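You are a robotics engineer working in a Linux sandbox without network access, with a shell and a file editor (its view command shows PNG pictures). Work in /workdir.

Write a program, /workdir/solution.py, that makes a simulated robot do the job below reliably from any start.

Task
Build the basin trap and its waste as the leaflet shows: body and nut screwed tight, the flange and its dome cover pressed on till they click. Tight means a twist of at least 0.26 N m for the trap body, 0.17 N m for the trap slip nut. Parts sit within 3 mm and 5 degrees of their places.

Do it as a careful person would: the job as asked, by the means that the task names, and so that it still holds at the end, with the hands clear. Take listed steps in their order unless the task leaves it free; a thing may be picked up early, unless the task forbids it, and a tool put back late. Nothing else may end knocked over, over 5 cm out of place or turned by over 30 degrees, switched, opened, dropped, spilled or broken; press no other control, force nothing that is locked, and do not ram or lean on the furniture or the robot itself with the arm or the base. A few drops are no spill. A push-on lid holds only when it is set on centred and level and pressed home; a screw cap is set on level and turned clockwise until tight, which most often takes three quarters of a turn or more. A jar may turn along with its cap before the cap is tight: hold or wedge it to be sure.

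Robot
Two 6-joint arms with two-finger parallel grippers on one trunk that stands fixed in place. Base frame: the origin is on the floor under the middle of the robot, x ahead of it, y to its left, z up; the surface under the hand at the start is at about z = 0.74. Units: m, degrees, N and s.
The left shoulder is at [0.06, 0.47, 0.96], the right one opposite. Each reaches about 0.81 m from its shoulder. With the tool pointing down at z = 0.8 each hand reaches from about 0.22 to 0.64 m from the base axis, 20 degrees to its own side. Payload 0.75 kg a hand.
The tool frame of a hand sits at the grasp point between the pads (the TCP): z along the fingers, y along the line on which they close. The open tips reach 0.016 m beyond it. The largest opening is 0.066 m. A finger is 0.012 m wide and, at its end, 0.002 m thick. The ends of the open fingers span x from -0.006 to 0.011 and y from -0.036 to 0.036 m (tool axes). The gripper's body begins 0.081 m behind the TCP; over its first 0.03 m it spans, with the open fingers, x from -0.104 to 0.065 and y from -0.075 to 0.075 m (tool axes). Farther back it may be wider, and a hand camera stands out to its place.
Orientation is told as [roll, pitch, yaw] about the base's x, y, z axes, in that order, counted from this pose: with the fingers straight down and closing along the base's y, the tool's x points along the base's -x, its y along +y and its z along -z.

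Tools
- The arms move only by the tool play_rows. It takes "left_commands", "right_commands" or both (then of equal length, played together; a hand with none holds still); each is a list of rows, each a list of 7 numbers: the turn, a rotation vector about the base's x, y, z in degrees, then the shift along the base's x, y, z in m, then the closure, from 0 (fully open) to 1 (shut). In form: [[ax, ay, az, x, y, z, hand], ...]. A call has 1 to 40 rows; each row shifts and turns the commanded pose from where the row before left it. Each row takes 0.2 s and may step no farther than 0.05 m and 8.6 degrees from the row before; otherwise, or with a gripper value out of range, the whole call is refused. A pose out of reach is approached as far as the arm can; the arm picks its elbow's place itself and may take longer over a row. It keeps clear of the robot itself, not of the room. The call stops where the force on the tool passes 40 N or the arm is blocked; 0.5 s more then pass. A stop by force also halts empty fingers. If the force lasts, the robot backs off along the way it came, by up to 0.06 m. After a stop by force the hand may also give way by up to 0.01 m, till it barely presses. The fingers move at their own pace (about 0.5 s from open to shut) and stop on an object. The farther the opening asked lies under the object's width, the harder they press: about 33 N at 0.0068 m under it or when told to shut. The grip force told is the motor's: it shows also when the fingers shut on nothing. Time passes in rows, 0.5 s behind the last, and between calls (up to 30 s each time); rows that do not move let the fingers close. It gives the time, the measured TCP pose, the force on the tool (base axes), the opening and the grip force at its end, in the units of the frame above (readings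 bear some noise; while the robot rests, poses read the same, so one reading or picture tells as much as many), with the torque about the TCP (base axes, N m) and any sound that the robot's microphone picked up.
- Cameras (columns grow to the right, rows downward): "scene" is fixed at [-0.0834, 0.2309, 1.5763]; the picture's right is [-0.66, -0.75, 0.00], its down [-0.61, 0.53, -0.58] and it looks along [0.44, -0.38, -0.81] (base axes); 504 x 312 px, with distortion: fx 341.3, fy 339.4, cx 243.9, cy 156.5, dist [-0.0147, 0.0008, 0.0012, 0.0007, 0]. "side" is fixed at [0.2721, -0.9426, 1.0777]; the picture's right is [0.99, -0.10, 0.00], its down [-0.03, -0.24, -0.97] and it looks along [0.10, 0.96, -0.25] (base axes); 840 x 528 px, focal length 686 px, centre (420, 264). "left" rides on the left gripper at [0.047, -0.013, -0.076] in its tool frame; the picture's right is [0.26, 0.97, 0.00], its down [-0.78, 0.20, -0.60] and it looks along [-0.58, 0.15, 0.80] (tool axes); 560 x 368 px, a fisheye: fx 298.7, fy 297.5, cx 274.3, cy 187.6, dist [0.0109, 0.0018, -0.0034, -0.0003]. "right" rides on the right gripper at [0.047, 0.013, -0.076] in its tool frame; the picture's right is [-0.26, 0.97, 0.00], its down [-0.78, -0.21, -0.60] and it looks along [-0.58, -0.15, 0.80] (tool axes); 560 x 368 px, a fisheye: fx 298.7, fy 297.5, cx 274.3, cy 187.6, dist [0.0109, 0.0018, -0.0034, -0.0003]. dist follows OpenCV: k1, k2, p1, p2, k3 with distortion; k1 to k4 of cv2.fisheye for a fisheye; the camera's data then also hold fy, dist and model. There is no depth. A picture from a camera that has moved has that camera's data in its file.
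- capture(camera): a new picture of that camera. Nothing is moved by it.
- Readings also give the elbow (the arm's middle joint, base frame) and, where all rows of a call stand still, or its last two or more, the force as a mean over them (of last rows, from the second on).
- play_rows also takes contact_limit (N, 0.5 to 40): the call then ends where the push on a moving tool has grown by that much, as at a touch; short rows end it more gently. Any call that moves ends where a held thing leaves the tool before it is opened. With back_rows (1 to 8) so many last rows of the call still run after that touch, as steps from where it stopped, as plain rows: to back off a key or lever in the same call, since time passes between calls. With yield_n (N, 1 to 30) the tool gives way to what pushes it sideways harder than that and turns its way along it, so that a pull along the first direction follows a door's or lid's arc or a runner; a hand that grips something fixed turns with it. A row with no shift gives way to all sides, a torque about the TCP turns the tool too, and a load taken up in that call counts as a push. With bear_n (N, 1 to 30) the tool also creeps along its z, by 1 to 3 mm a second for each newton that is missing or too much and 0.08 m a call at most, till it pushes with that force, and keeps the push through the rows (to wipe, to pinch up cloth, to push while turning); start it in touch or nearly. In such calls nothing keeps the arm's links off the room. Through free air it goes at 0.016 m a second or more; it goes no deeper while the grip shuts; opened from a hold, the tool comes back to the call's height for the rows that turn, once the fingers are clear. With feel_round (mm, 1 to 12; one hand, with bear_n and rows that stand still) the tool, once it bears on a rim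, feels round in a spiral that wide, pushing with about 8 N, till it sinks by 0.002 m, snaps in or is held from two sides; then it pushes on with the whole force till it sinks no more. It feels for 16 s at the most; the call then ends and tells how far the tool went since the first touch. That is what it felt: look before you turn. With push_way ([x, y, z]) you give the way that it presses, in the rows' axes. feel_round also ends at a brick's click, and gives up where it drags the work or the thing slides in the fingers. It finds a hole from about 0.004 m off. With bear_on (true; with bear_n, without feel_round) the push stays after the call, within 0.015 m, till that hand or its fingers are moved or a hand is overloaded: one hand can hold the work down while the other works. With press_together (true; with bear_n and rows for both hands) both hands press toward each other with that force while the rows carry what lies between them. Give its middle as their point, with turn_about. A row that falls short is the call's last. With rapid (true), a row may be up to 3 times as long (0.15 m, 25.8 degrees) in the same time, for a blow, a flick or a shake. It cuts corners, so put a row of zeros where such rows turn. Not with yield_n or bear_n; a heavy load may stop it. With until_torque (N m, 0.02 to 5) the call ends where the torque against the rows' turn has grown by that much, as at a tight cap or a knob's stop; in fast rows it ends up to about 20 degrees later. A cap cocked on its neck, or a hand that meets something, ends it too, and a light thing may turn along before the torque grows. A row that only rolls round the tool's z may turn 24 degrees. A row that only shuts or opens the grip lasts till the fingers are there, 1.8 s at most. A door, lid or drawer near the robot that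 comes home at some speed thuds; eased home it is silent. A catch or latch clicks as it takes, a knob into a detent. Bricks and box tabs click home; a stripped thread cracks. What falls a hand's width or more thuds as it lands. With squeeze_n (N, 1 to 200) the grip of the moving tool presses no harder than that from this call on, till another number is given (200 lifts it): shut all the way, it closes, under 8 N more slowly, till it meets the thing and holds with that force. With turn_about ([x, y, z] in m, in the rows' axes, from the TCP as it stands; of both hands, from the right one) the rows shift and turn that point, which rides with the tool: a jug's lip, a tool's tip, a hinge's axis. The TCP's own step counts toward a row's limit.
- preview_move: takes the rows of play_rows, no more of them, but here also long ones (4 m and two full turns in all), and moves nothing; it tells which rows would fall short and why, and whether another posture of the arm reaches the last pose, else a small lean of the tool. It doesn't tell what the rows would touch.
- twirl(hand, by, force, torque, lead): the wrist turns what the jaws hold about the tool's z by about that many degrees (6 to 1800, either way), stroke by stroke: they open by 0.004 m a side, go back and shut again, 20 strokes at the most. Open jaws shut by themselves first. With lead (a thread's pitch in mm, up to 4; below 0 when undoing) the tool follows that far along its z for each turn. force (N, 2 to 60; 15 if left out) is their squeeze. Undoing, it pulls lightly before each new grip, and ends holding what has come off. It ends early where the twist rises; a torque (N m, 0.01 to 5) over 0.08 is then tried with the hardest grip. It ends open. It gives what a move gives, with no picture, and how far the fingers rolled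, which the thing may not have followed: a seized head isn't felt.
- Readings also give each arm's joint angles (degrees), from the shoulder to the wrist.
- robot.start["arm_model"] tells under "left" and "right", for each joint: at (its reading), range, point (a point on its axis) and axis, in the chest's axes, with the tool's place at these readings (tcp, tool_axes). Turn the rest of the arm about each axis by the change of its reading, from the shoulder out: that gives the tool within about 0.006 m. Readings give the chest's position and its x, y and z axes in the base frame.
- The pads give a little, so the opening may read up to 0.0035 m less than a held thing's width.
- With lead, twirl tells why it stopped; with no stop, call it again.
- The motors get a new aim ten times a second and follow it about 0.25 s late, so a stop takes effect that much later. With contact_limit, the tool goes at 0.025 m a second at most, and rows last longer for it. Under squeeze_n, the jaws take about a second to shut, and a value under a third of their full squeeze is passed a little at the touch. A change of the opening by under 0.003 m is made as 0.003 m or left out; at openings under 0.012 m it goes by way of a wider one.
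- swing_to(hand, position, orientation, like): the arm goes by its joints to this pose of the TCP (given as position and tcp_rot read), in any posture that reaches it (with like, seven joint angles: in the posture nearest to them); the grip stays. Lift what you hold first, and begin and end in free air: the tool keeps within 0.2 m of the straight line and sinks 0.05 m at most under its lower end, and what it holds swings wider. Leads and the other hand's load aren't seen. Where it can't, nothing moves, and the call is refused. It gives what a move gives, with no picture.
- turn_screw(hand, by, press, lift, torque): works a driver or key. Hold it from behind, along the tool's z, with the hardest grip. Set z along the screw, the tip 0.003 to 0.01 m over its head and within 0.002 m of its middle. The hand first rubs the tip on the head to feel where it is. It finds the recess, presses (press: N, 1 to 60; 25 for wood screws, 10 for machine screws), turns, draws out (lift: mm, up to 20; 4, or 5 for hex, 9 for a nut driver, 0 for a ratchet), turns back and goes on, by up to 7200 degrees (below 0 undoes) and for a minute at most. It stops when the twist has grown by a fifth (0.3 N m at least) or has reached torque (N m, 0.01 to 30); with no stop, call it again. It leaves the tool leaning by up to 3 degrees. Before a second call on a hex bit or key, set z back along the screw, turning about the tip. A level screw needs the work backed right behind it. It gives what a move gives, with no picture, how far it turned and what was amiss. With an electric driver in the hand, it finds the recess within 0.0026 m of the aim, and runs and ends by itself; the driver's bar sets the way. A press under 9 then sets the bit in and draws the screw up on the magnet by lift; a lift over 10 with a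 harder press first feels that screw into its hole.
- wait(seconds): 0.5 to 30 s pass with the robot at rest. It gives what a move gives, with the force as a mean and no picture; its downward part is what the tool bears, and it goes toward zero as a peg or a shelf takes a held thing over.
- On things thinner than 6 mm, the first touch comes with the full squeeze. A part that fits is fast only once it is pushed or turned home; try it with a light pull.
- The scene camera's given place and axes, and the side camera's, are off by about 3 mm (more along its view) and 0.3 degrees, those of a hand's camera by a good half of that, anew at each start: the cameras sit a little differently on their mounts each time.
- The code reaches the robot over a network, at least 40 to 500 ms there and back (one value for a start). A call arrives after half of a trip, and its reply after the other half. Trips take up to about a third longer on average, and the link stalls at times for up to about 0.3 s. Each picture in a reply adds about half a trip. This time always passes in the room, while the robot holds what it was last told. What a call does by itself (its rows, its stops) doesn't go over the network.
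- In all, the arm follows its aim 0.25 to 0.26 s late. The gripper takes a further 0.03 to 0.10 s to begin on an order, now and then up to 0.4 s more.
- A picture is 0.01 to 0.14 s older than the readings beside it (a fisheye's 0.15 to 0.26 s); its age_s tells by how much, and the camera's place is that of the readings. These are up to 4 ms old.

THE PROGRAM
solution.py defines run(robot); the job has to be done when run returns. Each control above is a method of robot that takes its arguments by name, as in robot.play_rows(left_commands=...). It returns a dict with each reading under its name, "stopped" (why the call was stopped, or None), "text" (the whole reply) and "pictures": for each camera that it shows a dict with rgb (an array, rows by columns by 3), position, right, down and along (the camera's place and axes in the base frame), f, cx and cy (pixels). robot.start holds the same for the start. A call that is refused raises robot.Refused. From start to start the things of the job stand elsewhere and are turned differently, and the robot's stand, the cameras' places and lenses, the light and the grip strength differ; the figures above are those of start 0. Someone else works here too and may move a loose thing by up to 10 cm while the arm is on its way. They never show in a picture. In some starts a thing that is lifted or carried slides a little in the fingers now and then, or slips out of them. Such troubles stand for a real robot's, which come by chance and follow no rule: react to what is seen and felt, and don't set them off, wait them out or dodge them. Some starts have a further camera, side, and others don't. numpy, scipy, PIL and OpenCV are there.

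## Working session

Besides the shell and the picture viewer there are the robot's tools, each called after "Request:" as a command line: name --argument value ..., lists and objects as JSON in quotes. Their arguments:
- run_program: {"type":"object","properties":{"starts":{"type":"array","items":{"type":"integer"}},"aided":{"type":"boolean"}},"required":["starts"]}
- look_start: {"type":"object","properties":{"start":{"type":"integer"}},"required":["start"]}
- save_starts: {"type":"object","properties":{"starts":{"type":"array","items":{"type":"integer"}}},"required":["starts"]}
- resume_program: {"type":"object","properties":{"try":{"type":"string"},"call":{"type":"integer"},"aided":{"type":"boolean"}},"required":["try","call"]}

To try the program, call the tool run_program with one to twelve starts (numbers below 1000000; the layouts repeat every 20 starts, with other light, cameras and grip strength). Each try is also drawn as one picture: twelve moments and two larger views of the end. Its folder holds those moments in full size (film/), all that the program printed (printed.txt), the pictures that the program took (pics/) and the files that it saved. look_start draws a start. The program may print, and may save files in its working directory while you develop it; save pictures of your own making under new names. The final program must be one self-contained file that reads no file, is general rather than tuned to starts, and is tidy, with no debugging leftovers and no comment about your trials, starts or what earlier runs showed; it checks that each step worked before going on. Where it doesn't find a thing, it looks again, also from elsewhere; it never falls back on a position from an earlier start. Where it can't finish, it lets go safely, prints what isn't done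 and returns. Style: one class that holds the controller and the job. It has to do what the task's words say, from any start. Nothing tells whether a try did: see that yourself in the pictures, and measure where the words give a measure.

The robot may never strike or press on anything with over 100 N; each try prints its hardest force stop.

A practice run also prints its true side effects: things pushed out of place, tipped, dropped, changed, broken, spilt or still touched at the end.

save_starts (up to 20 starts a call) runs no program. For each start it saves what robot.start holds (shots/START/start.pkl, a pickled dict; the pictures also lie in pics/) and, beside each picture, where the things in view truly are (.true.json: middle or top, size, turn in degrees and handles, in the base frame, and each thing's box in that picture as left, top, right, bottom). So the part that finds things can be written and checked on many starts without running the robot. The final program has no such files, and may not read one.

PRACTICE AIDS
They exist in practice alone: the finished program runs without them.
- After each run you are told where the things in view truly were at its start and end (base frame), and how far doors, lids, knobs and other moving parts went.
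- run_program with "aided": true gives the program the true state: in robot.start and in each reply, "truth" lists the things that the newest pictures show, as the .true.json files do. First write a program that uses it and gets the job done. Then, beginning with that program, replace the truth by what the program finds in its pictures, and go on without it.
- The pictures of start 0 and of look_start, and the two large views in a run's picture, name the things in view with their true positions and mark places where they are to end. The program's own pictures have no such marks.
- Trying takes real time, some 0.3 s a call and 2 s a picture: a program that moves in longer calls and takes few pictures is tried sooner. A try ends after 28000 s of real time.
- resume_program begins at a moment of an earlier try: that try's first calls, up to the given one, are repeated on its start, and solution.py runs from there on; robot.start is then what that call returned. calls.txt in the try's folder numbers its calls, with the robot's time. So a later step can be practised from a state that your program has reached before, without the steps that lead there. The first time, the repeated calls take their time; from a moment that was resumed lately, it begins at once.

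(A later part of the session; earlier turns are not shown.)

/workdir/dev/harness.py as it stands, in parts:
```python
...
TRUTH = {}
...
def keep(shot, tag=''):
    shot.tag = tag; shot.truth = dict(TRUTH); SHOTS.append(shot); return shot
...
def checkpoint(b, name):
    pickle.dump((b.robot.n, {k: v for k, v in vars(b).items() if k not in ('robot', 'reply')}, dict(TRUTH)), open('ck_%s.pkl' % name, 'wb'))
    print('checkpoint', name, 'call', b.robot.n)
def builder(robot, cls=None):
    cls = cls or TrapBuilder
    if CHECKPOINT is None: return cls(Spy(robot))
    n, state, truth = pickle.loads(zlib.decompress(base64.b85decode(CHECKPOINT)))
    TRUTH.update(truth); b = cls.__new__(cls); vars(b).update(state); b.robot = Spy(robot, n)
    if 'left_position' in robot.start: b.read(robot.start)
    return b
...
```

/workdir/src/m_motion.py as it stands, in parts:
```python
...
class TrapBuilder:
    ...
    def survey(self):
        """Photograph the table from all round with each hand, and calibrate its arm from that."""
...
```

```bash
cd /workdir && cat src/n_planning.py exp/proto.py
```

```text
    # -------------------------------------------------------------- finding the way

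    def other(self, arm):
        return self.arms[arm is self.arms[0]]

    def shoulder(self, arm):
        return carry(base_pose(arm.name, arm.errors), SHOULDER[arm.name])

    def things(self, *but):
        return [part for part in [*self.parts.values(), *self.fixtures] if not any(part is one for one in but)]

    def cloud(self, arm, q, gap):
        """Points on a hand and its forearm, and the room that each of them needs."""
        tool = self.tool(arm, q)
        elbow = carry(base_pose(arm.name, arm.errors), elbow_at(arm.name, q))
        forearm = np.linspace(elbow, carry(tool, -Z * HAND_LENGTH), 8)
        return np.vstack([hand_points(tool, gap), forearm]), np.r_[HAND_MARGIN, [0.045] * 8]

    def room(self, points, *but):
        """Distance of points from the table and all that lies on it."""
        centre = points.mean(0)
        span = np.linalg.norm(points - centre, axis=1).max() + 0.12
        near = [part for part in self.things(*but) if np.linalg.norm(part.pose[:3, 3] - centre) < span]
        return np.min([points[:, 2] - floor_under(points), off_leaflet(points, self.leaflet),
                       distance_to(points, near)], 0)

    def clearance(self, arm, q, gap=None, but=(), load=True):
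        """The least room that a hand, and what it holds, has at these joint angles."""
        points, needs = self.cloud(arm, q, arm.gap if gap is None else gap)
        if arm.held and load:
            points = np.vstack([points, carry(self.tool(arm, q) @ arm.hold, arm.held.skin)])
            needs = np.r_[needs, np.zeros(len(arm.held.skin))]
        other = self.other(arm)
        theirs, their_needs = self.cloud(other, other.q, other.gap)
        apart, index = cKDTree(theirs).query(points, distance_upper_bound=0.12)
        apart -= np.r_[their_needs, 0][index] + 0.004
        return float((np.minimum(self.room(points, arm.held, *but), apart) - needs).min())

    def way_up(self, arm, q, rise):
        """Joint angles that raise the tool, drawing it in as far as the arm's length asks."""
        tool = shifted(self.tool(arm, q), Z * rise)
        wrist = carry(tool, -Z * HAND_LENGTH) - self.shoulder(arm)
        excess = np.linalg.norm(wrist[:2]) - np.sqrt(max(0.598**2 - wrist[2]**2, 0))
        return self.line(arm, q, shifted(tool, -unit(wrist * [1, 1, 0]) * max(excess, 0)), 0.03) if rise else []

    def route(self, arm, goal):
        """The lowest clear path to joint angles; None if there is none."""
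        least = min(self.clearance(arm, arm.q), self.clearance(arm, goal))
        need = min(0.015, 0.7 * least - MM, least - MM)
        level = self.tool(arm, goal)[2, 3] - self.tool(arm)[2, 3]
        choices = [(0, 0)] + [(rise + max(level, 0), rise + max(-level, 0)) for rise in (0, 0.04, 0.09, 0.15, 0.22)]
        for by_home in (False, True):
            for first, last in choices:
                out, back = self.way_up(arm, arm.q, first), self.way_up(arm, goal, last)
                if out is None or back is None:
                    continue
                stops = [[arm.q, *out][-1], *[HOME] * by_home, [goal, *back][-1]]
                over = sum((self.between(arm, a, b) for a, b in zip(stops, stops[1:])), [])
                path = out + over + [goal, *back][::-1][1:]
                if all(self.clearance(arm, q) > need for q in path) and \
                        all(self.clearance(arm, (a + b) / 2) > need for a, b in zip([arm.q, *path], path)):
                    return path
        return None

    def travel(self, arm, goal):
        """Go to joint angles round whatever is in the way."""
        if np.abs(goal - arm.q).max() < 1:
            return
        path = self.route(arm, goal)
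        if path is None:
            raise Setback("found no clear way for the %s hand" % arm.name)
        self.steer(arm, path)

    def strain(self, q):
        """How awkward a posture is: near a straight elbow or wrist, or a joint's limit."""
        spare = np.minimum(q - JOINT_LOW, JOINT_HIGH - q).min()
        return max(50 - q[2], 0) + max(30 - abs(q[4]), 0) + max(12 - spare, 0) + (abs(q[3]) + abs(q[5])) / 40

    def viewpoint(self, arm, target, toward=None):
        """Joint angles from which a hand looks at a point from the side, if it can from that bearing."""
        options, own = [], bearing(target - self.shoulder(arm))
        for swing, lean, distance in product(range(-60, 61, 15), (25, 40, 55, 70), (0.07, 0.1, 0.14, 0.19)):
            axes = tool_axes(own + swing, lean)
            q = self.joints(arm, pose(target - axes[:, 2] * distance, axes), HOME)
            if q is not None:
                askew = 0 if toward is None else 30 * abs(np.cos(np.radians(own + swing - toward)))
                options.append((250 * distance + abs(lean - 55) / 3 + askew + self.strain(q) / 3, q))
        for _, q in sorted(options, key=lambda option: option[0]):
            if self.clearance(arm, q) > 0.02 and self.route(arm, q):
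                return q
        return None
# prototypes for the mechanical experiments
GRIPS = {'bowl': (.028, .056, 15), 'seal': (.002, .057, 3), 'body': (.072, .041, 30), 'pipe': (.092, .032, 15), 'washer': (.005, .0406, 4), 'ring': (.0015, .0406, 4),
         'nut': (.014, .051, 15), 'flange': (.0445, .059, 20), 'basket': (.031, .012, 10), 'dome': (.005, .052, 15)}
STIFF = []
class X_(TrapBuilder):
    def play(s, arm, aims, **o):
        TrapBuilder.play(s, arm, aims, **o); s.note(arm)
    def note(s, arm):
        r = s.reply; LOG.append(('stiff', {}, dict(h=arm.name, aim=arm.aim, q=arm.q, f=r.get(arm.name + '_mean force') or r[arm.name + '_ft_force'], t=r[arm.name + '_torque']), s.robot.n))
    def look(s, arm, tag=''): return keep(TrapBuilder.look(s, arm), tag)
    def force(s, arm): return np.array(s.reply[arm.name + '_ft_force'])
    def init(b):
        shots = [keep(s, 'survey') for s in b.survey()]; b.robot.capture(camera='scene')
        B = inverse(board_frame())
        for n in GRIPS:
            t = TRUTH[n]; R = turn(Z * (t['yaw'] - TRUTH['board']['yaw'] - 90))
            p = b.parts[n] = new_part(n, pose(true_at(n) - R @ [0.013 * (n == 'body'), 0, t['size'][2] / 2], R))
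        for n, p in b.parts.items():
            b.refit(p, shots, play_of(p, [3, 3, 0], [0, 0, 4 * (n == 'body')]))
        for n in ('seal', 'washer', 'ring'): b.fixtures.append(new_part('long rails' if n == 'seal' else 'short rails', pose(b.parts[n].pose[:3, 3] * [1, 1, 0])))
        b.leaflet = pose(true_at('leaflet') * [1, 1, 0] - [.0965, 0, 0], turn(Z * (TRUTH['leaflet']['yaw'] - TRUTH['board']['yaw'])))
    def refit(b, p, shots, F, reach=10, tag=''):
        T0 = p.pose; oth = [x for x in b.parts.values() if x is not p]
        a = seek(p, shots, oth, F, reach); c = polish(p, shots, oth, F)
        print('  fit', p.name, tag, round(a, 2), round(c, 2), 'at', p.pose[:3, 3] * 1e3, 'lean', np.degrees(p.pose[:2, 2]), 'moved', step_between(T0, p.pose)[:3] * 1e3)
        for s in shots[-2:]: s.drawn = {**getattr(s, 'drawn', {}), p.name: p.pose}
        return c
    def grasp_pose(b, p, axes, x=.002, depth=.005):
        h = GRIPS[p.name][0]; return pose(carry(p.pose, Z * h) - axes @ [x, 0, .016 - depth], axes)
    def pick(b, arm, n, depth=.005, x=.002, rolls=range(-90, 91, 15), leans=(0, 8, 16, 24, 32), lift=.03):
        p = b.parts[n]; h, w, sq = GRIPS[n]; gap = min(FULL_GAP, w + .02); hd = bearing(p.pose[:3, 3] - b.shoulder(arm)); opts = []
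        for roll, lean in product(rolls, leans):
            axes = turn(Z * (hd + roll)) @ turn(-Y * lean) @ FINGERS_DOWN; T = b.grasp_pose(p, axes, x, depth); q = b.joints(arm, T, HOME)
            qh = b.joints(arm, shifted(T, -axes[:, 2] * .05), HOME)
            if q is None or qh is None: continue
            c = b.clearance(arm, q, gap, but=[p]); opts.append((lean + b.strain(q) + 5e3 * max(.004 - c, 0), c, roll, lean, axes, qh))
        _, c, roll, lean, axes, qh = min(opts, key=lambda o: o[0]); print('pick', n, 'roll', roll, 'lean', lean, 'clear', round(c * 1e3, 1))
        b.travel(arm, qh); b.set_grip(arm, gap); s1 = b.look(arm, n + ' hover'); b.refit(p, [s1], play_of(p, [3, 3, 0], [0, 0, 4 * (n == 'body')]))
        b.settle(arm, shifted(b.grasp_pose(p, axes, x, depth), -axes[:, 2] * max(.012, p.height - h + depth + .005)), MM, 2)
        T = b.grasp_pose(p, axes, x, depth); b.settle(arm, T, .7 * MM, 3); print('  at grasp', step_between(b.tool(arm), T)[:3] * 1e3)
        b.set_grip(arm, 0, squeeze_n=sq); b.play(arm, [arm.aim] * 3); print('  gap', arm.gap, 'force', b.reply[arm.name + '_grasp_force'])
        arm.held, arm.hold = p, inverse(b.tool(arm)) @ p.pose
        if lift:
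            b.steer(arm, b.way_up(arm, arm.q, lift)); b.inhand(arm)
    def inhand(b, arm, shots=None):
        p = arm.held; shots = shots or [b.look(arm, p.name + ' held')]; T = shots[0].tool if shots[0].hand == arm.name else b.tool(arm); p.pose = T @ arm.hold
        b.refit(p, shots, play_of(p, [2, 2, 1.5], [1, 3, 2 * (p.name == 'body')], T[:3, :3], carry(p.pose, Z * GRIPS[p.name][0])), 14, 'in hand')
        arm.hold = inverse(T) @ p.pose; print('    hold: grip point', carry(arm.hold, Z * GRIPS[p.name][0]) * 1e3, 'axis', np.degrees(arm.hold[:2, 2]), 'gap', arm.gap)
    def tool_for(b, arm, foot, axis=Z):
        T = b.tool(arm); P = T @ arm.hold; return pose(foot, turn_onto(P[:3, 2], axis) @ P[:3, :3]) @ inverse(arm.hold)
    def bring(b, arm, foot, prefer=0):
        T = b.tool_for(arm, foot); opts = []
        for yaw in range(-180, 180, 10):
            q = b.joints(arm, turned(T, turn(Z * yaw), foot), HOME)
            if q is not None: opts.append((b.strain(q) + abs(q[5] - prefer) / 10, q))
        b.travel(arm, min(opts, key=lambda o: o[0])[1])
    def report(b, arm, foot, tag=''):
        P = b.tool(arm) @ arm.hold; print('   ', tag, 'foot err', (P[:3, 3] - foot) * 1e3, 'F', b.force(arm), 'gap', arm.gap)
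    def lower(b, arm, foot, heights, free=False):
        for z in heights:
            b.steer(arm, b.line(arm, arm.q, b.tool_for(arm, foot + Z * z * MM), 2.5 * MM), free); b.report(arm, foot, 'to %+.1f' % z)
    def release(b, arm, up=.05, extra=.012):
        p = arm.held; arm.held = None; b.set_grip(arm, min(FULL_GAP, arm.gap + extra), squeeze_n=200)
        b.steer(arm, b.line(arm, arm.q, shifted(b.tool(arm), -b.tool(arm)[:3, 2] * up), .01))
        return p
    def watch(b, arm, target, tag):
        o = b.other(arm)
        q = b.viewpoint(o, target, bearing(b.tool(arm)[:3, 0])); b.travel(o, q); return b.look(o, tag)
    def pinch(b, arm, n, ang, below=.001, sq=15, lean=0):
        """wall grip; ang = yaw of the tool about z"""
        p = b.parts[n]; bore, rad = SHAPES[n][0].tubes[0, 0], SHAPES[n][0].tubes[:, 1].max(); axes = turn(Z * ang) @ turn(X * lean) @ FINGERS_DOWN
        side = 1 if arm.name == 'left' else -1
        G = lambda: pose(p.pose[:3, 3] + side * turn(Z * ang) @ Y * (bore + rad) / 2 - Z * below - axes @ [.0035, 0, .016], axes)
        b.travel(arm, b.joints(arm, shifted(G(), Z * .04), HOME)); s = b.look(arm, n + ' hover'); b.refit(p, [s], play_of(p, [3, 3, 0], [0, 0, 0]))
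        b.set_grip(arm, .014); T = G()
        b.settle(arm, shifted(T, Z * .012), MM, 2); b.settle(arm, T, .6 * MM, 4); print('  at grasp', step_between(b.tool(arm), T)[:3] * 1e3)
        b.set_grip(arm, 0, squeeze_n=sq); b.play(arm, [arm.aim] * 3); print('  gap', arm.gap, 'force', b.reply[arm.name + '_grasp_force'])
        arm.held, arm.hold = p, inverse(b.tool(arm)) @ p.pose
        b.steer(arm, b.way_up(arm, arm.q, .03)); print('  gap', arm.gap); b.inring(arm); tell(n)
    def inring(b, arm, shots=None):
        p = arm.held; shots = shots or [b.look(arm, p.name + ' held')]; T = b.tool(arm); p.pose = T @ arm.hold
        b.refit(p, shots, play_of(p, [2, .7, 1], [12, 4, 0], T[:3, :3], carry(T, [.0035, 0, .013])), 20, 'in hand')
        b.refit(p, shots, play_of(p, [2, .7, 1], [4, 3, 0], T[:3, :3], carry(T, [.0035, 0, .013])), 10, 'in hand')
        arm.hold = inverse(T) @ p.pose; print('    hold: foot', arm.hold[:3, 3] * 1e3, 'axis', np.degrees(arm.hold[:2, 2]), 'gap', arm.gap)
    def tips(b, arm, point, axes=None):
        axes = b.tool(arm)[:3, :3] if axes is None else axes; axes = turn_onto(axes[:, 2], -Z) @ axes
        return pose(point - axes @ [.0035, 0, .016], axes)
    def push(b, arm, base, heights, tag=''):
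        for z in heights:
            b.steer(arm, b.line(arm, arm.q, b.tips(arm, base + Z * z * MM), 2.5 * MM), False)
            print('   ', tag, 'tips to', z, 'at', (carry(b.tool(arm), [.0035, 0, .016]) - base) * 1e3, 'F', b.force(arm), 'gap', arm.gap)
    def press(b, arm, goal, forces, step=.003, tag='', after=None):
        """goal: tool pose at the end; returns remaining height"""
        for F in forces:
            left = b.tool(arm)[2, 3] - goal[2, 3]
            b.steer(arm, b.line(arm, arm.q, shifted(goal, Z * max(left - step, -step)), 2.5 * MM), False, -Z * F)
            e = step_between(goal, b.tool(arm)); print('   ', tag, 'press', F, 'err', e[:3] * 1e3, e[3:], 'F', b.force(arm), 'gap', arm.gap)
            if after: after()
    def relax(b, arm):
        b.play(arm, [arm.q + arm.slack[:, 0] * leverage(arm.name, arm.q)] * 2)
    def screw(b, arm, total, F, step=20, after=None, limit=.45):
        """roll joint 5 only; clockwise from above for total>0"""
        sg = 1 if jacobian(arm.name, arm.q)[5, 5] < 0 else -1; done = 0; T0 = b.tool(arm)
        while done < total - 1e-6:
            T = b.tool(arm); lat = pose(np.r_[T0[:2, 3], T[2, 3] - .0005], turn_onto(T[:3, 2], T0[:3, 2]) @ T[:3, :3])
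            q = b.joints(arm, lat); rest = q + arm.slack[:, 0] * leverage(arm.name, q) + strain_for(arm.name, q, -Z * F)
            rest[5] = arm.aim[5] + sg * step; b.play(arm, [rest, rest]); done += step
            t = np.array(b.reply[arm.name + '_torque']); e = step_between(T0, b.tool(arm))
            print('    turn', done, 'q5 %.1f lag %.2f' % (arm.q[5], sg * (arm.aim[5] - arm.q[5])), 'tz', t[2], 'moved', e[:3] * 1e3, 'F', b.force(arm))
            if after: after()
            if sg * (arm.aim[5] - arm.q[5]) > np.degrees(limit / 15): break
    def state(b, *names):
        b.robot.capture(camera='scene'); print('        ', [(n, TRUTH[n]['yaw'], TRUTH[n]['tilt'], np.round((np.array(TRUTH[n]['foot_top_z']) - .748) * 1e3).tolist(), np.round(true_at(n)[:2] * 1e3).tolist()) for n in names])
    def stack(b, shots, names):
        """refit the lowest part and move the others along"""
        p = b.parts[names[0]]; T0 = p.pose; b.refit(p, shots, play_of(p, [2, 2, 0], [0, 0, 0]))
        for n in names[1:]: b.parts[n].pose = shifted(b.parts[n].pose, (p.pose - T0)[:3, 3])
    def stroke(b, arm, axis, F, total=300, step=60, after=None):
        """turn about the vertical through axis, pressing"""
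        T0 = b.tool(arm); T0 = turned(T0, turn_onto(T0[:3, 2], -Z), carry(T0, Z * .016))
        for a in np.arange(step, total + 1, step):
            z = b.tool(arm)[2, 3] - T0[2, 3]; path = []
            for u in np.arange(a - step + 7.5, a + 1, 7.5):
                path.append(b.joints(arm, shifted(turned(T0, turn(-Z * u), axis), Z * (z - .003 * (u - a + step) / 360)), path[-1] if path else None))
            b.steer(arm, path, False, -Z * F)
            e = step_between(turned(T0, turn(-Z * a), axis), b.tool(arm))
            print('    turn', a, 'q5 %.1f lag %.2f' % (arm.q[5], arm.aim[5] - arm.q[5]), 'tz', b.reply[arm.name + '_torque'][2], 'err', e[:3] * 1e3, 'F', b.force(arm))
            if after: after()
    def sync(b, names):
        b.robot.capture(camera='scene'); c = np.array([*true_at('pipe')[:2], 0])
        for n in names: b.parts[n].pose = pose(c + Z * SEAT[n], turn(Z * (TRUTH[n]['yaw'] + 1) * (n == 'body')))
SEAT = dict(bowl=0, seal=.036, body=.040, pipe=.066, washer=.122, ring=.129, nut=.112)
```

```bash
cd /workdir && cat build.py dev/harness.py dev/lib.py dev/show.py dev/zoom.py dev/rows.py dev/layouts.py; ls exp runs; cat exp/e9.py | head -40
```

```text
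"""python build.py [exp.py [checkpoint.pkl]] -> solution.py"""
import sys,glob,base64,zlib
src=''.join(open(f).read() for f in sorted(glob.glob('/workdir/src/*.py')) if len(sys.argv)==1 or 'z_run' not in f)
if len(sys.argv)>1:
    ck=repr(base64.b85encode(zlib.compress(open(sys.argv[2],'rb').read()))) if len(sys.argv)>2 else 'None'
    src+=open('/workdir/dev/harness.py').read()+'\nCHECKPOINT = '+ck+'\n'+open('/workdir/exp/proto.py').read()*('X_' in open(sys.argv[1]).read())+open(sys.argv[1]).read()
compile(src,'solution.py','exec'); open('/workdir/solution.py','w').write(src); print(len(src.split('\n')),'lines')


# ================================================================== dev harness (never in the final file)
import pickle, time, base64, zlib, traceback
np.set_printoptions(precision=2, suppress=True, linewidth=220)
KEYS = {'bowl': 'bowl', 'seal': 'seal', 'pipe': 'pipe', 'washer': 'washer', 'slip ring': 'ring', 'basket': 'basket', 'body': 'body',
        'nut': 'nut', 'flange': 'flange', 'dome': 'dome', 'board': 'board', 'leaflet': 'leaflet'}
LOG = []
TRUTH = {}
def note_truth(r):
    for t in r.get('truth') or []:
        for k, n in KEYS.items():
            if k in t['name'] and (n != 'leaflet') == ('leaflet' not in t['name']): TRUTH[n] = t
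class Spy:
    def __init__(s, robot, n=0):
        s._r = robot; s.start = robot.start; s.n = n; note_truth(robot.start)
        LOG.append(('start', {}, robot.start, n))
    def __getattr__(s, name):
        f = getattr(s._r, name)
        if name == 'Refused': return f
        def call(**kw):
            r = f(**kw); s.n += 1; note_truth(r)
            LOG.append((name, kw, {k: v for k, v in r.items() if k != 'text' or name not in ('capture',)}, s.n))
            if name != 'capture':
                snd = [l for l in r.get('text', '').split('\n') if any(w in l.lower() for w in ('sound', 'click', 'thud', 'heard', 'crack'))]
                if snd: print('   [%d] SOUND' % s.n, snd)
            return r
        return call
def board_frame():
    b = TRUTH['board']; return pose([*b['centre'][:2], 0.748], turn(Z * (b['yaw'] + 90)))
def true_at(n): return carry(inverse(board_frame()), TRUTH[n]['centre'])
def tell(*names):
    for n in names:
        t = TRUTH.get(n)
        if t: print('     truth', n, true_at(n) * 1e3, 'yaw', t['yaw'], 'tilt', t['tilt'], 'z', (np.array(t['foot_top_z']) - .748) * 1e3)
SHOTS = []
def keep(shot, tag=''):
    shot.tag = tag; shot.truth = dict(TRUTH); SHOTS.append(shot); return shot
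def dump():
    out = []
    for s in SHOTS:
        d = dict(vars(s)); d['image'] = np.clip(s.image + .5, 0, 255).astype(np.uint8); d['rgb'] = getattr(s, 'rgb', None)
        out.append({k: v for k, v in d.items() if k not in ('slopes', 'edges')})
    pickle.dump(out, open('shots.pkl', 'wb'))
    pickle.dump(LOG, open('log.pkl', 'wb'))
def checkpoint(b, name):
    pickle.dump((b.robot.n, {k: v for k, v in vars(b).items() if k not in ('robot', 'reply')}, dict(TRUTH)), open('ck_%s.pkl' % name, 'wb'))
    print('checkpoint', name, 'call', b.robot.n)
def builder(robot, cls=None):
    cls = cls or TrapBuilder
    if CHECKPOINT is None: return cls(Spy(robot))
    n, state, truth = pickle.loads(zlib.decompress(base64.b85decode(CHECKPOINT)))
    TRUTH.update(truth); b = cls.__new__(cls); vars(b).update(state); b.robot = Spy(robot, n)
    if 'left_position' in robot.start: b.read(robot.start)
    return b
def run(robot):
    t = time.process_time()
    try: experiment(robot)
    except Exception: print(traceback.format_exc()[-1500:])
    dump(); print('cpu', round(time.process_time() - t, 1), 'calls', len(LOG), 'pictures', sum(l[0] == 'capture' for l in LOG))
"""exec-able: loads src + helpers for offline work"""
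import glob,sys,pickle,time
exec(''.join(open(f).read() for f in sorted(glob.glob('/workdir/src/*.py'))))
sys.path.insert(0,'/workdir/dev'); from cam0 import sheet
np.set_printoptions(precision=2,suppress=True,linewidth=220)
def rundir(n,s=None): return sorted(glob.glob('/workdir/runs/%03d_start%s'%(n,'*' if s is None else s)))[0]
def load_shots(n,s=None):
    out=[]
    for d in pickle.load(open(rundir(n,s)+'/shots.pkl','rb')):
        sh=SimpleNamespace(**d); sh.image=sh.image.astype(np.float32); out.append(sh)
    return out
def bgr(shot): return np.ascontiguousarray(np.clip(shot.image[...,::-1],0,255).astype(np.uint8))
def save(ims,cols,name='a'): cv2.imwrite('/workdir/v/%s.png'%name,sheet(ims,cols))
def text(im,t,at=(3,14),col=(0,255,255),s=.45): cv2.putText(im,str(t),at,0,s,(0,0,0),3); cv2.putText(im,str(t),at,0,s,col,1); return im
def overlay(s,parts,centre=None,w=160,size=400,col=(0,0,255),gamma=1,others=()):
    c=project(s,centre if centre is not None else carry(parts[0].pose,Z*SHAPES[parts[0].name][0].tubes[:,3].max()/2)); k=size/w
    im=cv2.resize(cv2.getRectSubPix(bgr(s),(w,w),tuple(map(float,np.clip(c,-500,1000)))),(size,size),interpolation=cv2.INTER_CUBIC); eye=s.camera[:3,3]
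    im=(255*(im/255.)**gamma).astype(np.uint8)
    for p in parts:
        pts,_=edges_of(p,eye,4*np.linalg.norm(eye-p.pose[:3,3])/300); pts=pts[~hidden(pts,eye,[*parts,*others])]
        for u in (project(s,pts)-c)*k+(size-1)/2:
            if abs(u).max()<2000: cv2.circle(im,(int(u[0]*8),int(u[1]*8)),7,col if p.name!='washer' else (255,255,0),-1,cv2.LINE_AA,3)
    return im[::-1,::-1].copy()
def P(name,T): return SimpleNamespace(name=name,pose=T)
def truth_pose(truth,n):
    b=truth['board']; B=inverse(pose([*b['centre'][:2],.748],turn(Z*(b['yaw']+90)))); t=truth[n]
    c=carry(B,t['centre']); R=turn(Z*(t['yaw']-b['yaw']-90))
    return pose(c-R@[0.013*(n=='body'),0,t['size'][2]/2],R)
"""show.py run start [tag substring | a:b] [scale] : shots with fitted overlays"""
exec(open('/workdir/dev/lib.py').read())
S=load_shots(int(sys.argv[1]),None if sys.argv[2]=='-' else sys.argv[2]); sel=sys.argv[3]; k=float(sys.argv[4]) if len(sys.argv)>4 else 1
idx=list(range(len(S)))
idx=idx[slice(*[int(x) if x else None for x in sel.split(':')])] if ':' in sel else [int(x) for x in sel.split(',')] if sel[0] in '-0123456789' else [i for i in idx if any(t in S[i].tag for t in sel.split('|'))]
ims=[]
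for i in idx:
    s=S[i]; im=cv2.resize((255*(bgr(s)/255.)**.8).astype(np.uint8),None,fx=k,fy=k,interpolation=cv2.INTER_CUBIC); eye=s.camera[:3,3]; parts=[P(n,T) for n,T in getattr(s,'drawn',{}).items()]
    for p in parts:
        pts,_=edges_of(p,eye,6/k*np.linalg.norm(eye-p.pose[:3,3])/300); pts=pts[~hidden(pts,eye,parts)]
        for u in (project(s,pts)+.5)*k-.5:
            if abs(u).max()<3000: cv2.circle(im,(int(u[0]*8),int(u[1]*8)),6,(0,0,255) if p.name!='washer' else (255,255,0),-1,cv2.LINE_AA,3)
    if k>1: im=im[:int(260*k),int(110*k):int(450*k)]
    ims.append(text(im[::-1,::-1].copy(),'%d %s %s'%(i,s.hand[0],s.tag)))
save(ims,max(1,min(len(ims),1700//ims[0].shape[1])))
"""zoom.py run start sel x y z(mm) [w] : crops round a point"""
exec(open('/workdir/dev/lib.py').read())
S=load_shots(int(sys.argv[1]),None if sys.argv[2]=='-' else sys.argv[2]); sel=sys.argv[3]; c=np.array([float(x) for x in sys.argv[4:7]])*MM; w=int(sys.argv[7]) if len(sys.argv)>7 else 180
idx=list(range(len(S)))
idx=idx[slice(*[int(x) if x else None for x in sel.split(':')])] if ':' in sel else [int(x) for x in sel.split(',')] if sel[0] in '-0123456789' else [i for i in idx if any(t in S[i].tag for t in sel.split('|'))]
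n=len(idx); size=540 if n<=3 else 400
save([text(overlay(S[i],[P(n,T) for n,T in getattr(S[i],'drawn',{}).items()]*('d' in sys.argv[8:]),c,w,size,gamma=.8),'%d %s %s'%(i,S[i].hand[0],S[i].tag)) for i in idx],min(n,4))
import pickle,sys,glob,numpy as np
np.set_printoptions(precision=1,suppress=True,linewidth=200)
L=pickle.load(open(glob.glob('/workdir/runs/%03d_start%s'%(int(sys.argv[1]),sys.argv[2].replace('-','*')))[0]+'/log.pkl','rb'))
a,b=int(sys.argv[3]),int(sys.argv[4]); what=sys.argv[5:] 
for name,kw,r,n in L:
    if not a<=n<=b or name=='stiff': continue
    if name=='capture': print(n,name,kw,[(t['name'],t['centre']) for t in r.get('truth',[]) if any(w in t['name'] for w in what)]); continue
    h='left' if 'left_commands' in kw or kw.get('hand')=='left' else 'right'
    print(n,name,h,{k:v for k,v in kw.items() if 'commands' not in k},'pos',np.array(r[h+'_position'])*1e3,'F',r[h+'_ft_force'],'T',r[h+'_torque'],'gap',r[h+'_finger_gap'],r.get('stopped') or '')
    if 'rows' in what and h+'_commands' in kw: print(np.cumsum(np.array(kw[h+'_commands'])[:,3:6],0).T*1e3)
import json,glob,numpy as np,cv2
def things(s):
    T={}
    for f in sorted(glob.glob(f'/workdir/shots/{s}/pics/*.true.json')):
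        for t in json.load(open(f))['things']: T[t['name']]=t
    return T
if __name__=='__main__':
    ims=[]
    for s in range(20):
        T=things(s); b=T['teal work board']; c=np.array(b['centre'][:2]); y=np.radians(b['yaw']+90)
        R=np.array([[np.cos(y),-np.sin(y)],[np.sin(y),np.cos(y)]])
        im=np.full((230,400,3),235,np.uint8); px=lambda p:(int(200-p[1]*380),int(225-(p[0]-0.15)*380))
        cv2.fillPoly(im,[np.array([px(c+R@[i*.16,j*.265]) for i,j in((1,1),(1,-1),(-1,-1),(-1,1))])],(190,200,140))
        for sh in((.06,.47),(.06,-.47)): cv2.circle(im,px(sh),int(.58*380),(0,140,255),1)
        for p,r in(((.02,0),.038),((.095,-.135),.022),((.1,.14),.012)): cv2.circle(im,px(c+R@p),int(r*380),(90,90,90),1)
        for n,t in T.items():
            k=[k for k in('bowl','seal','pipe','washer','slip ring','basket','body','nut','flange','dome') if k in n]
            if k: cv2.circle(im,px(t['centre']),int(t['size'][1]*190),(0,0,255) if t['tilt']>5 else (0,0,0),1); cv2.putText(im,k[0][:3],np.array(px(t['centre']))+[-9,3],0,.33,(120,0,0),1)
        cv2.putText(im,str(s),(3,18),0,.6,(0,0,0),2); ims.append(im)
        t=T.get('trap body')
        if t: print(s,'body',((np.array(t['centre'][:2])-c)@R).round(3),t['tilt'],t['yaw'],t['foot_top_z'],'missing',12-len(T))
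    cv2.imwrite('/workdir/v/a.png',np.vstack([np.hstack(ims[i:i+4]) for i in range(0,20,4)]))
exp:
e1.py
e2.py
e3.py
e4.py
e5.py
e6.py
proto.py

runs:
002_start1
003_start0
004_start0
005_start0
005_start1
006_start3
007_start3
008_start0
009_start0
010_start0
011_start0
012_start0
013_start0
014_start0
015_start0
016_start0
017_start0
018_start0
019_start0
020_start0
021_start0
022_start0
023_start0
024_start0
025_start0
026_start0
027_start0cat: exp/e9.py: No such file or directory
```

View /workdir/start0/pics/000_side.png

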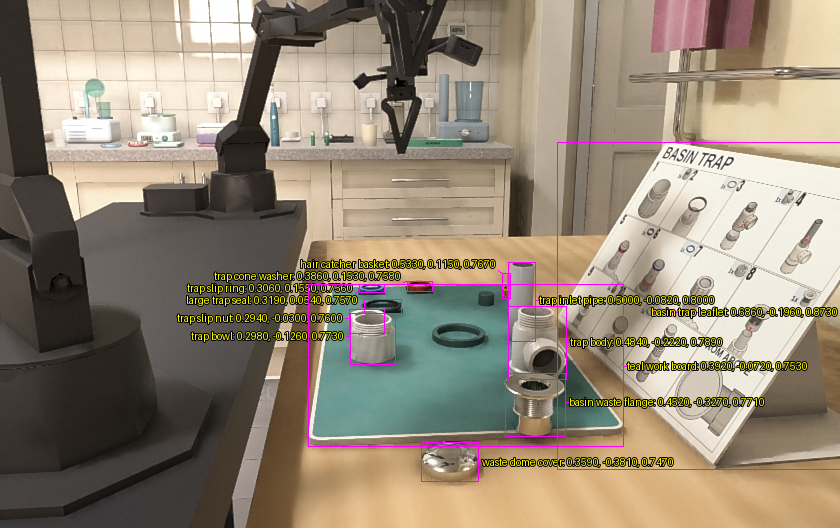

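```bash
cd /workdir && python dev/layouts.py; cat exp/e6.py | head -30; cat shots/1/pics/*scene*.true.json | head -c 5000
```

```text
0 body [ 0.095 -0.148] 0 -91.0 [0.748, 0.83] missing 0
1 body [ 0.047 -0.1  ] 94 -16.0 [0.742, 0.809] missing 0
2 body [ 0.126 -0.068] 94 43.0 [0.738, 0.809] missing 1
3 body [ 0.054 -0.121] 94 -23.0 [0.741, 0.811] missing 0
4 body [ 0.097 -0.147] 0 -91.0 [0.748, 0.83] missing 1
5 body [ 0.095 -0.148] 0 -91.0 [0.748, 0.83] missing 0
6 body [ 0.072 -0.065] 94 39.0 [0.738, 0.809] missing 1
7 body [ 0.095 -0.148] 0 -90.0 [0.748, 0.83] missing 0
8 body [ 0.103 -0.005] 91 -50.0 [0.74, 0.809] missing 0
9 body [ 0.065 -0.158] 94 15.0 [0.741, 0.811] missing 1
10 body [0.101 0.05 ] 94 -138.0 [0.738, 0.809] missing 1
11 body [ 0.095 -0.029] 94 -121.0 [0.738, 0.809] missing 0
12 body [0.107 0.063] 94 -123.0 [0.738, 0.809] missing 1
13 body [ 0.095 -0.148] 0 -90.0 [0.748, 0.83] missing 1
14 body [ 0.095 -0.148] 0 -90.0 [0.748, 0.83] missing 1
15 body [0.088 0.054] 94 133.0 [0.738, 0.809] missing 1
16 body [ 0.094 -0.149] 0 -90.0 [0.748, 0.83] missing 1
17 body [0.118 0.018] 94 -24.0 [0.738, 0.809] missing 1
18 body [0.108 0.001] 94 32.0 [0.738, 0.809] missing 0
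19 body [0.126 0.021] 94 73.0 [0.738, 0.809] missing 0
def experiment(robot):
    b=builder(robot,X_); L,R=b.arms; fl=b.parts['flange']; bk=b.parts['basket']; bk.pose=shifted(fl.pose,Z*.022); d=b.parts['dome']
    b.refit(bk,[b.look(L,'basket'),b.look(R,'basket')],play_of(bk,[2,2,1],[0,0,0])); b.travel(L,HOME); b.travel(R,HOME)
    GRIPS['dome']=(.005,.052,200)
    b.pick(R,'dome',depth=.003,x=.003,lift=.03); tell('dome'); top=carry(bk.pose,Z*.038)
    b.bring(R,top+Z*.012); s=b.look(R,'dome over'); o=b.watch(R,top,'dome side'); b.inhand(R,[s,o]); b.refit(bk,[o],play_of(bk,[2,2,1],[0,0,0])); top=carry(bk.pose,Z*.038); b.state('dome','basket')
    b.settle(R,b.tool_for(R,top+Z*.003),.4*MM); b.report(R,top); b.look(L,'dome side'); checkpoint(b,'domeover')
    b.press(R,b.tool_for(R,top-Z*.02),[0,0,0,0,3,6],step=.003,after=lambda:b.state('dome','basket')); b.look(L,'dome on'); checkpoint(b,'domeon')
    b.press(R,b.tool_for(R,top-Z*.02),[9,12,15,18,21,24,27],step=.003,after=lambda:b.state('dome','basket')); b.look(L,'dome pressed'); b.relax(R); b.release(R); b.look(L,'dome done'); b.look(R,'dome done'); b.state('dome','basket'); b.travel(R,HOME); b.travel(L,HOME)
{"time_s": 0.0, "things": [{"name": "trap bowl", "centre": [0.326, 0.047, 0.773], "size": [0.056, 0.056, 0.05], "yaw": -19.0, "tilt": 0, "foot_top_z": [0.748, 0.798], "box": [233, 148, 252, 172]}, {"name": "large trap seal", "centre": [0.369, 0.145, 0.757], "size": [0.057, 0.057, 0.004], "yaw": -90.0, "tilt": 0, "foot_top_z": [0.755, 0.759], "box": [268, 152, 288, 167]}, {"name": "trap inlet pipe", "centre": [0.567, 0.005, 0.8], "size": [0.032, 0.032, 0.105], "yaw": -14.0, "tilt": 0, "foot_top_z": [0.748, 0.853], "box": [271, 210, 287, 240]}, {"name": "trap cone washer", "centre": [0.434, 0.235, 0.758], "size": [0.041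, 0.041, 0.007], "yaw": -90.0, "tilt": 0, "foot_top_z": [0.755, 0.762], "box": [308, 156, 322, 167]}, {"name": "trap slip ring", "centre": [0.354, 0.235, 0.756], "size": [0.041, 0.041, 0.003], "yaw": -90.0, "tilt": 0, "foot_top_z": [0.755, 0.758], "box": [292, 140, 305, 150]}, {"name": "hair catcher basket", "centre": [0.501, 0.216, 0.767], "size": [0.026, 0.026, 0.038], "yaw": 50.0, "tilt": 0, "foot_top_z": [0.748, 0.786], "box": [319, 173, 330, 186]}, {"name": "trap body", "centre": [0.491, -0.09, 0.776], "size": [0.084, 0.058, 0.082], "yaw": -16.0, "tilt": 94, "foot_top_z": [0.742, 0.809], "box": [211, 205, 247, 243]}, {"name": "trap slip nut", "centre": [0.348, -0.146, 0.76], "size": [0.051, 0.051, 0.024], "yaw": 142.0, "tilt": 0, "foot_top_z": [0.748, 0.772], "box": [177, 187, 196, 207]}, {"name": "basin waste flange", "centre": [0.477, -0.297, 0.764], "size": [0.059, 0.059, 0.046], "yaw": -13.0, "tilt": 78, "foot_top_z": [0.718, 0.809], "box": [139, 251, 165, 278]}, {"name": "waste dome cover", "centre": [0.333, -0.278, 0.752], "size": [0.052, 0.052, 0.015], "yaw": -24.0, "tilt": 10, "foot_top_z": [0.738, 0.765], "box": [131, 207, 151, 226]}, {"name": "teal work board", "centre": [0.444, 0.01, 0.753], "size": [0.53, 0.32, 0.026], "yaw": -90.0, "tilt": 0, "foot_top_z": [0.74, 0.766], "box": [143, 129, 361, 301]}, {"name": "basin trap leaflet", "centre": [0.735, 0.043, 0.873], "size": [0.42, 0.193, 0.265], "yaw": -86.0, "tilt": 0, "foot_top_z": [0.74, 1.005], "box": [235, 199, 458, 320]}]}
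```

View /workdir/v/a.png

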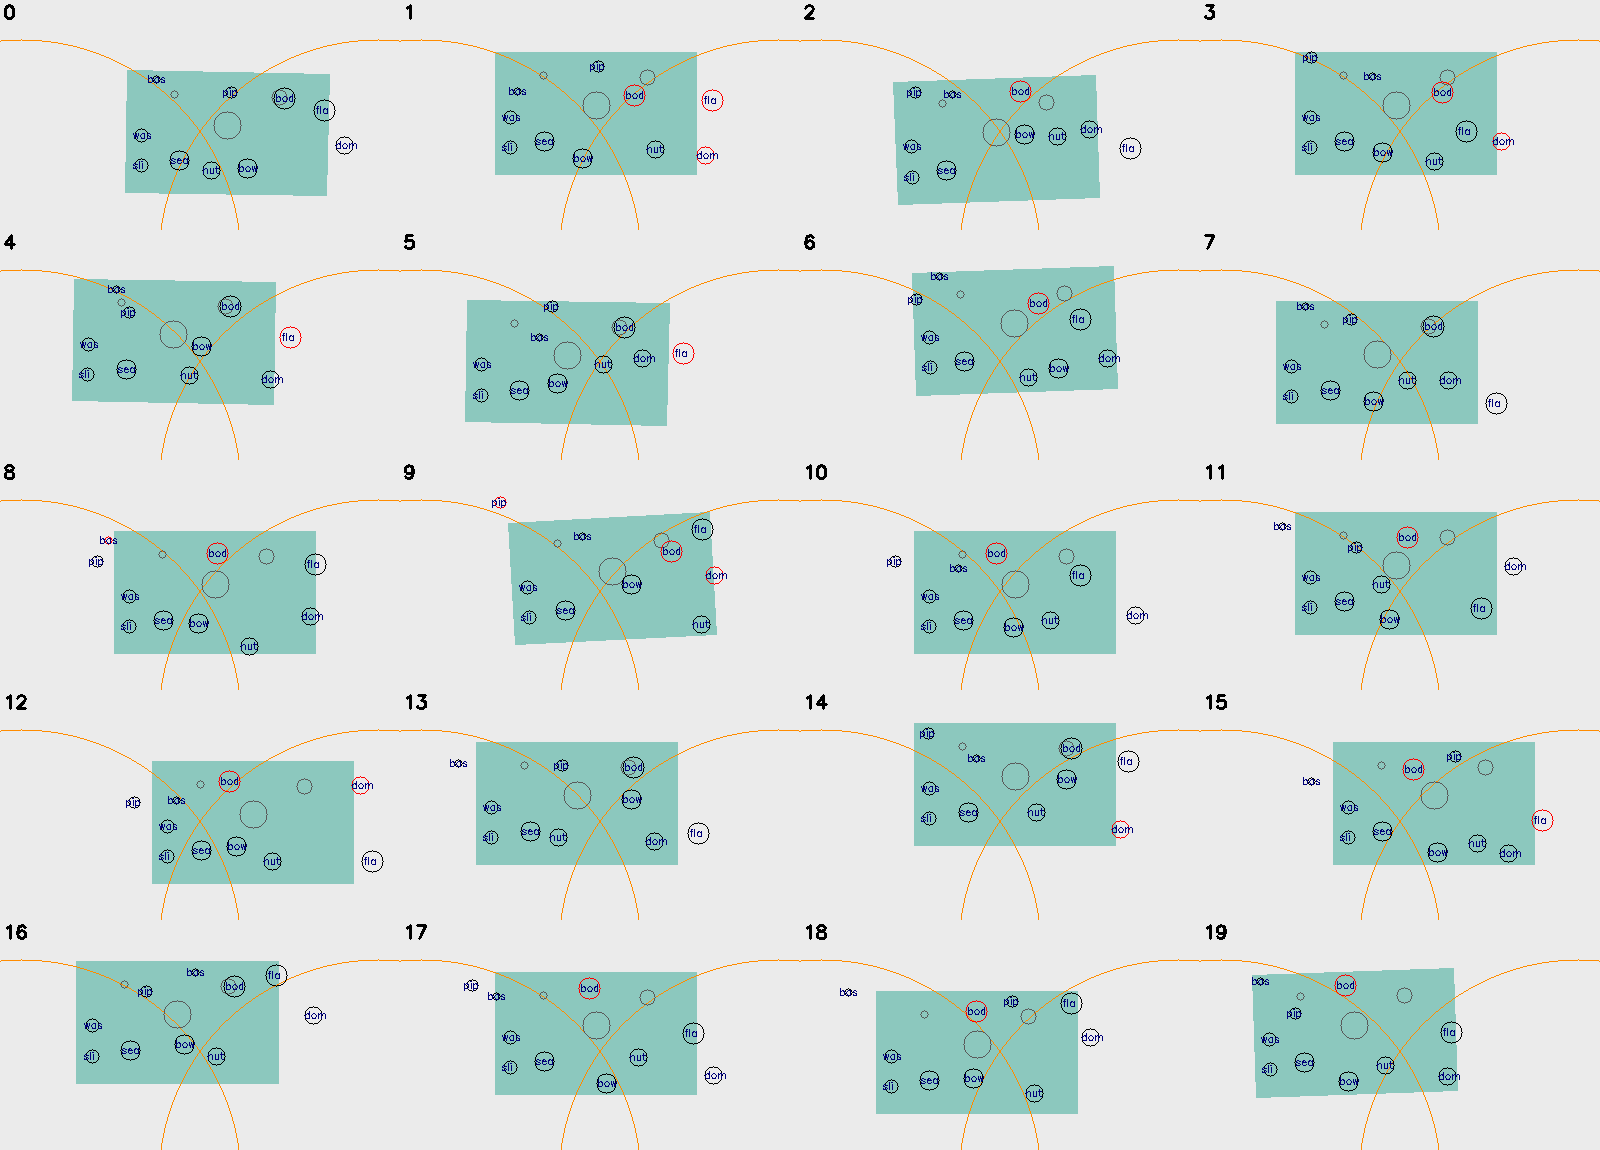

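```bash
cd /workdir && cat > exp/e7.py <<'EOF'
def experiment(robot):
    b=builder(robot); shots=b.survey(); b.robot.capture(camera='scene')
    for s in shots: keep(s,'survey')
    checkpoint(b,'cal'); print(len(TRUTH))
EOF
python build.py exp/e7.py
```

```text
890 lines
```

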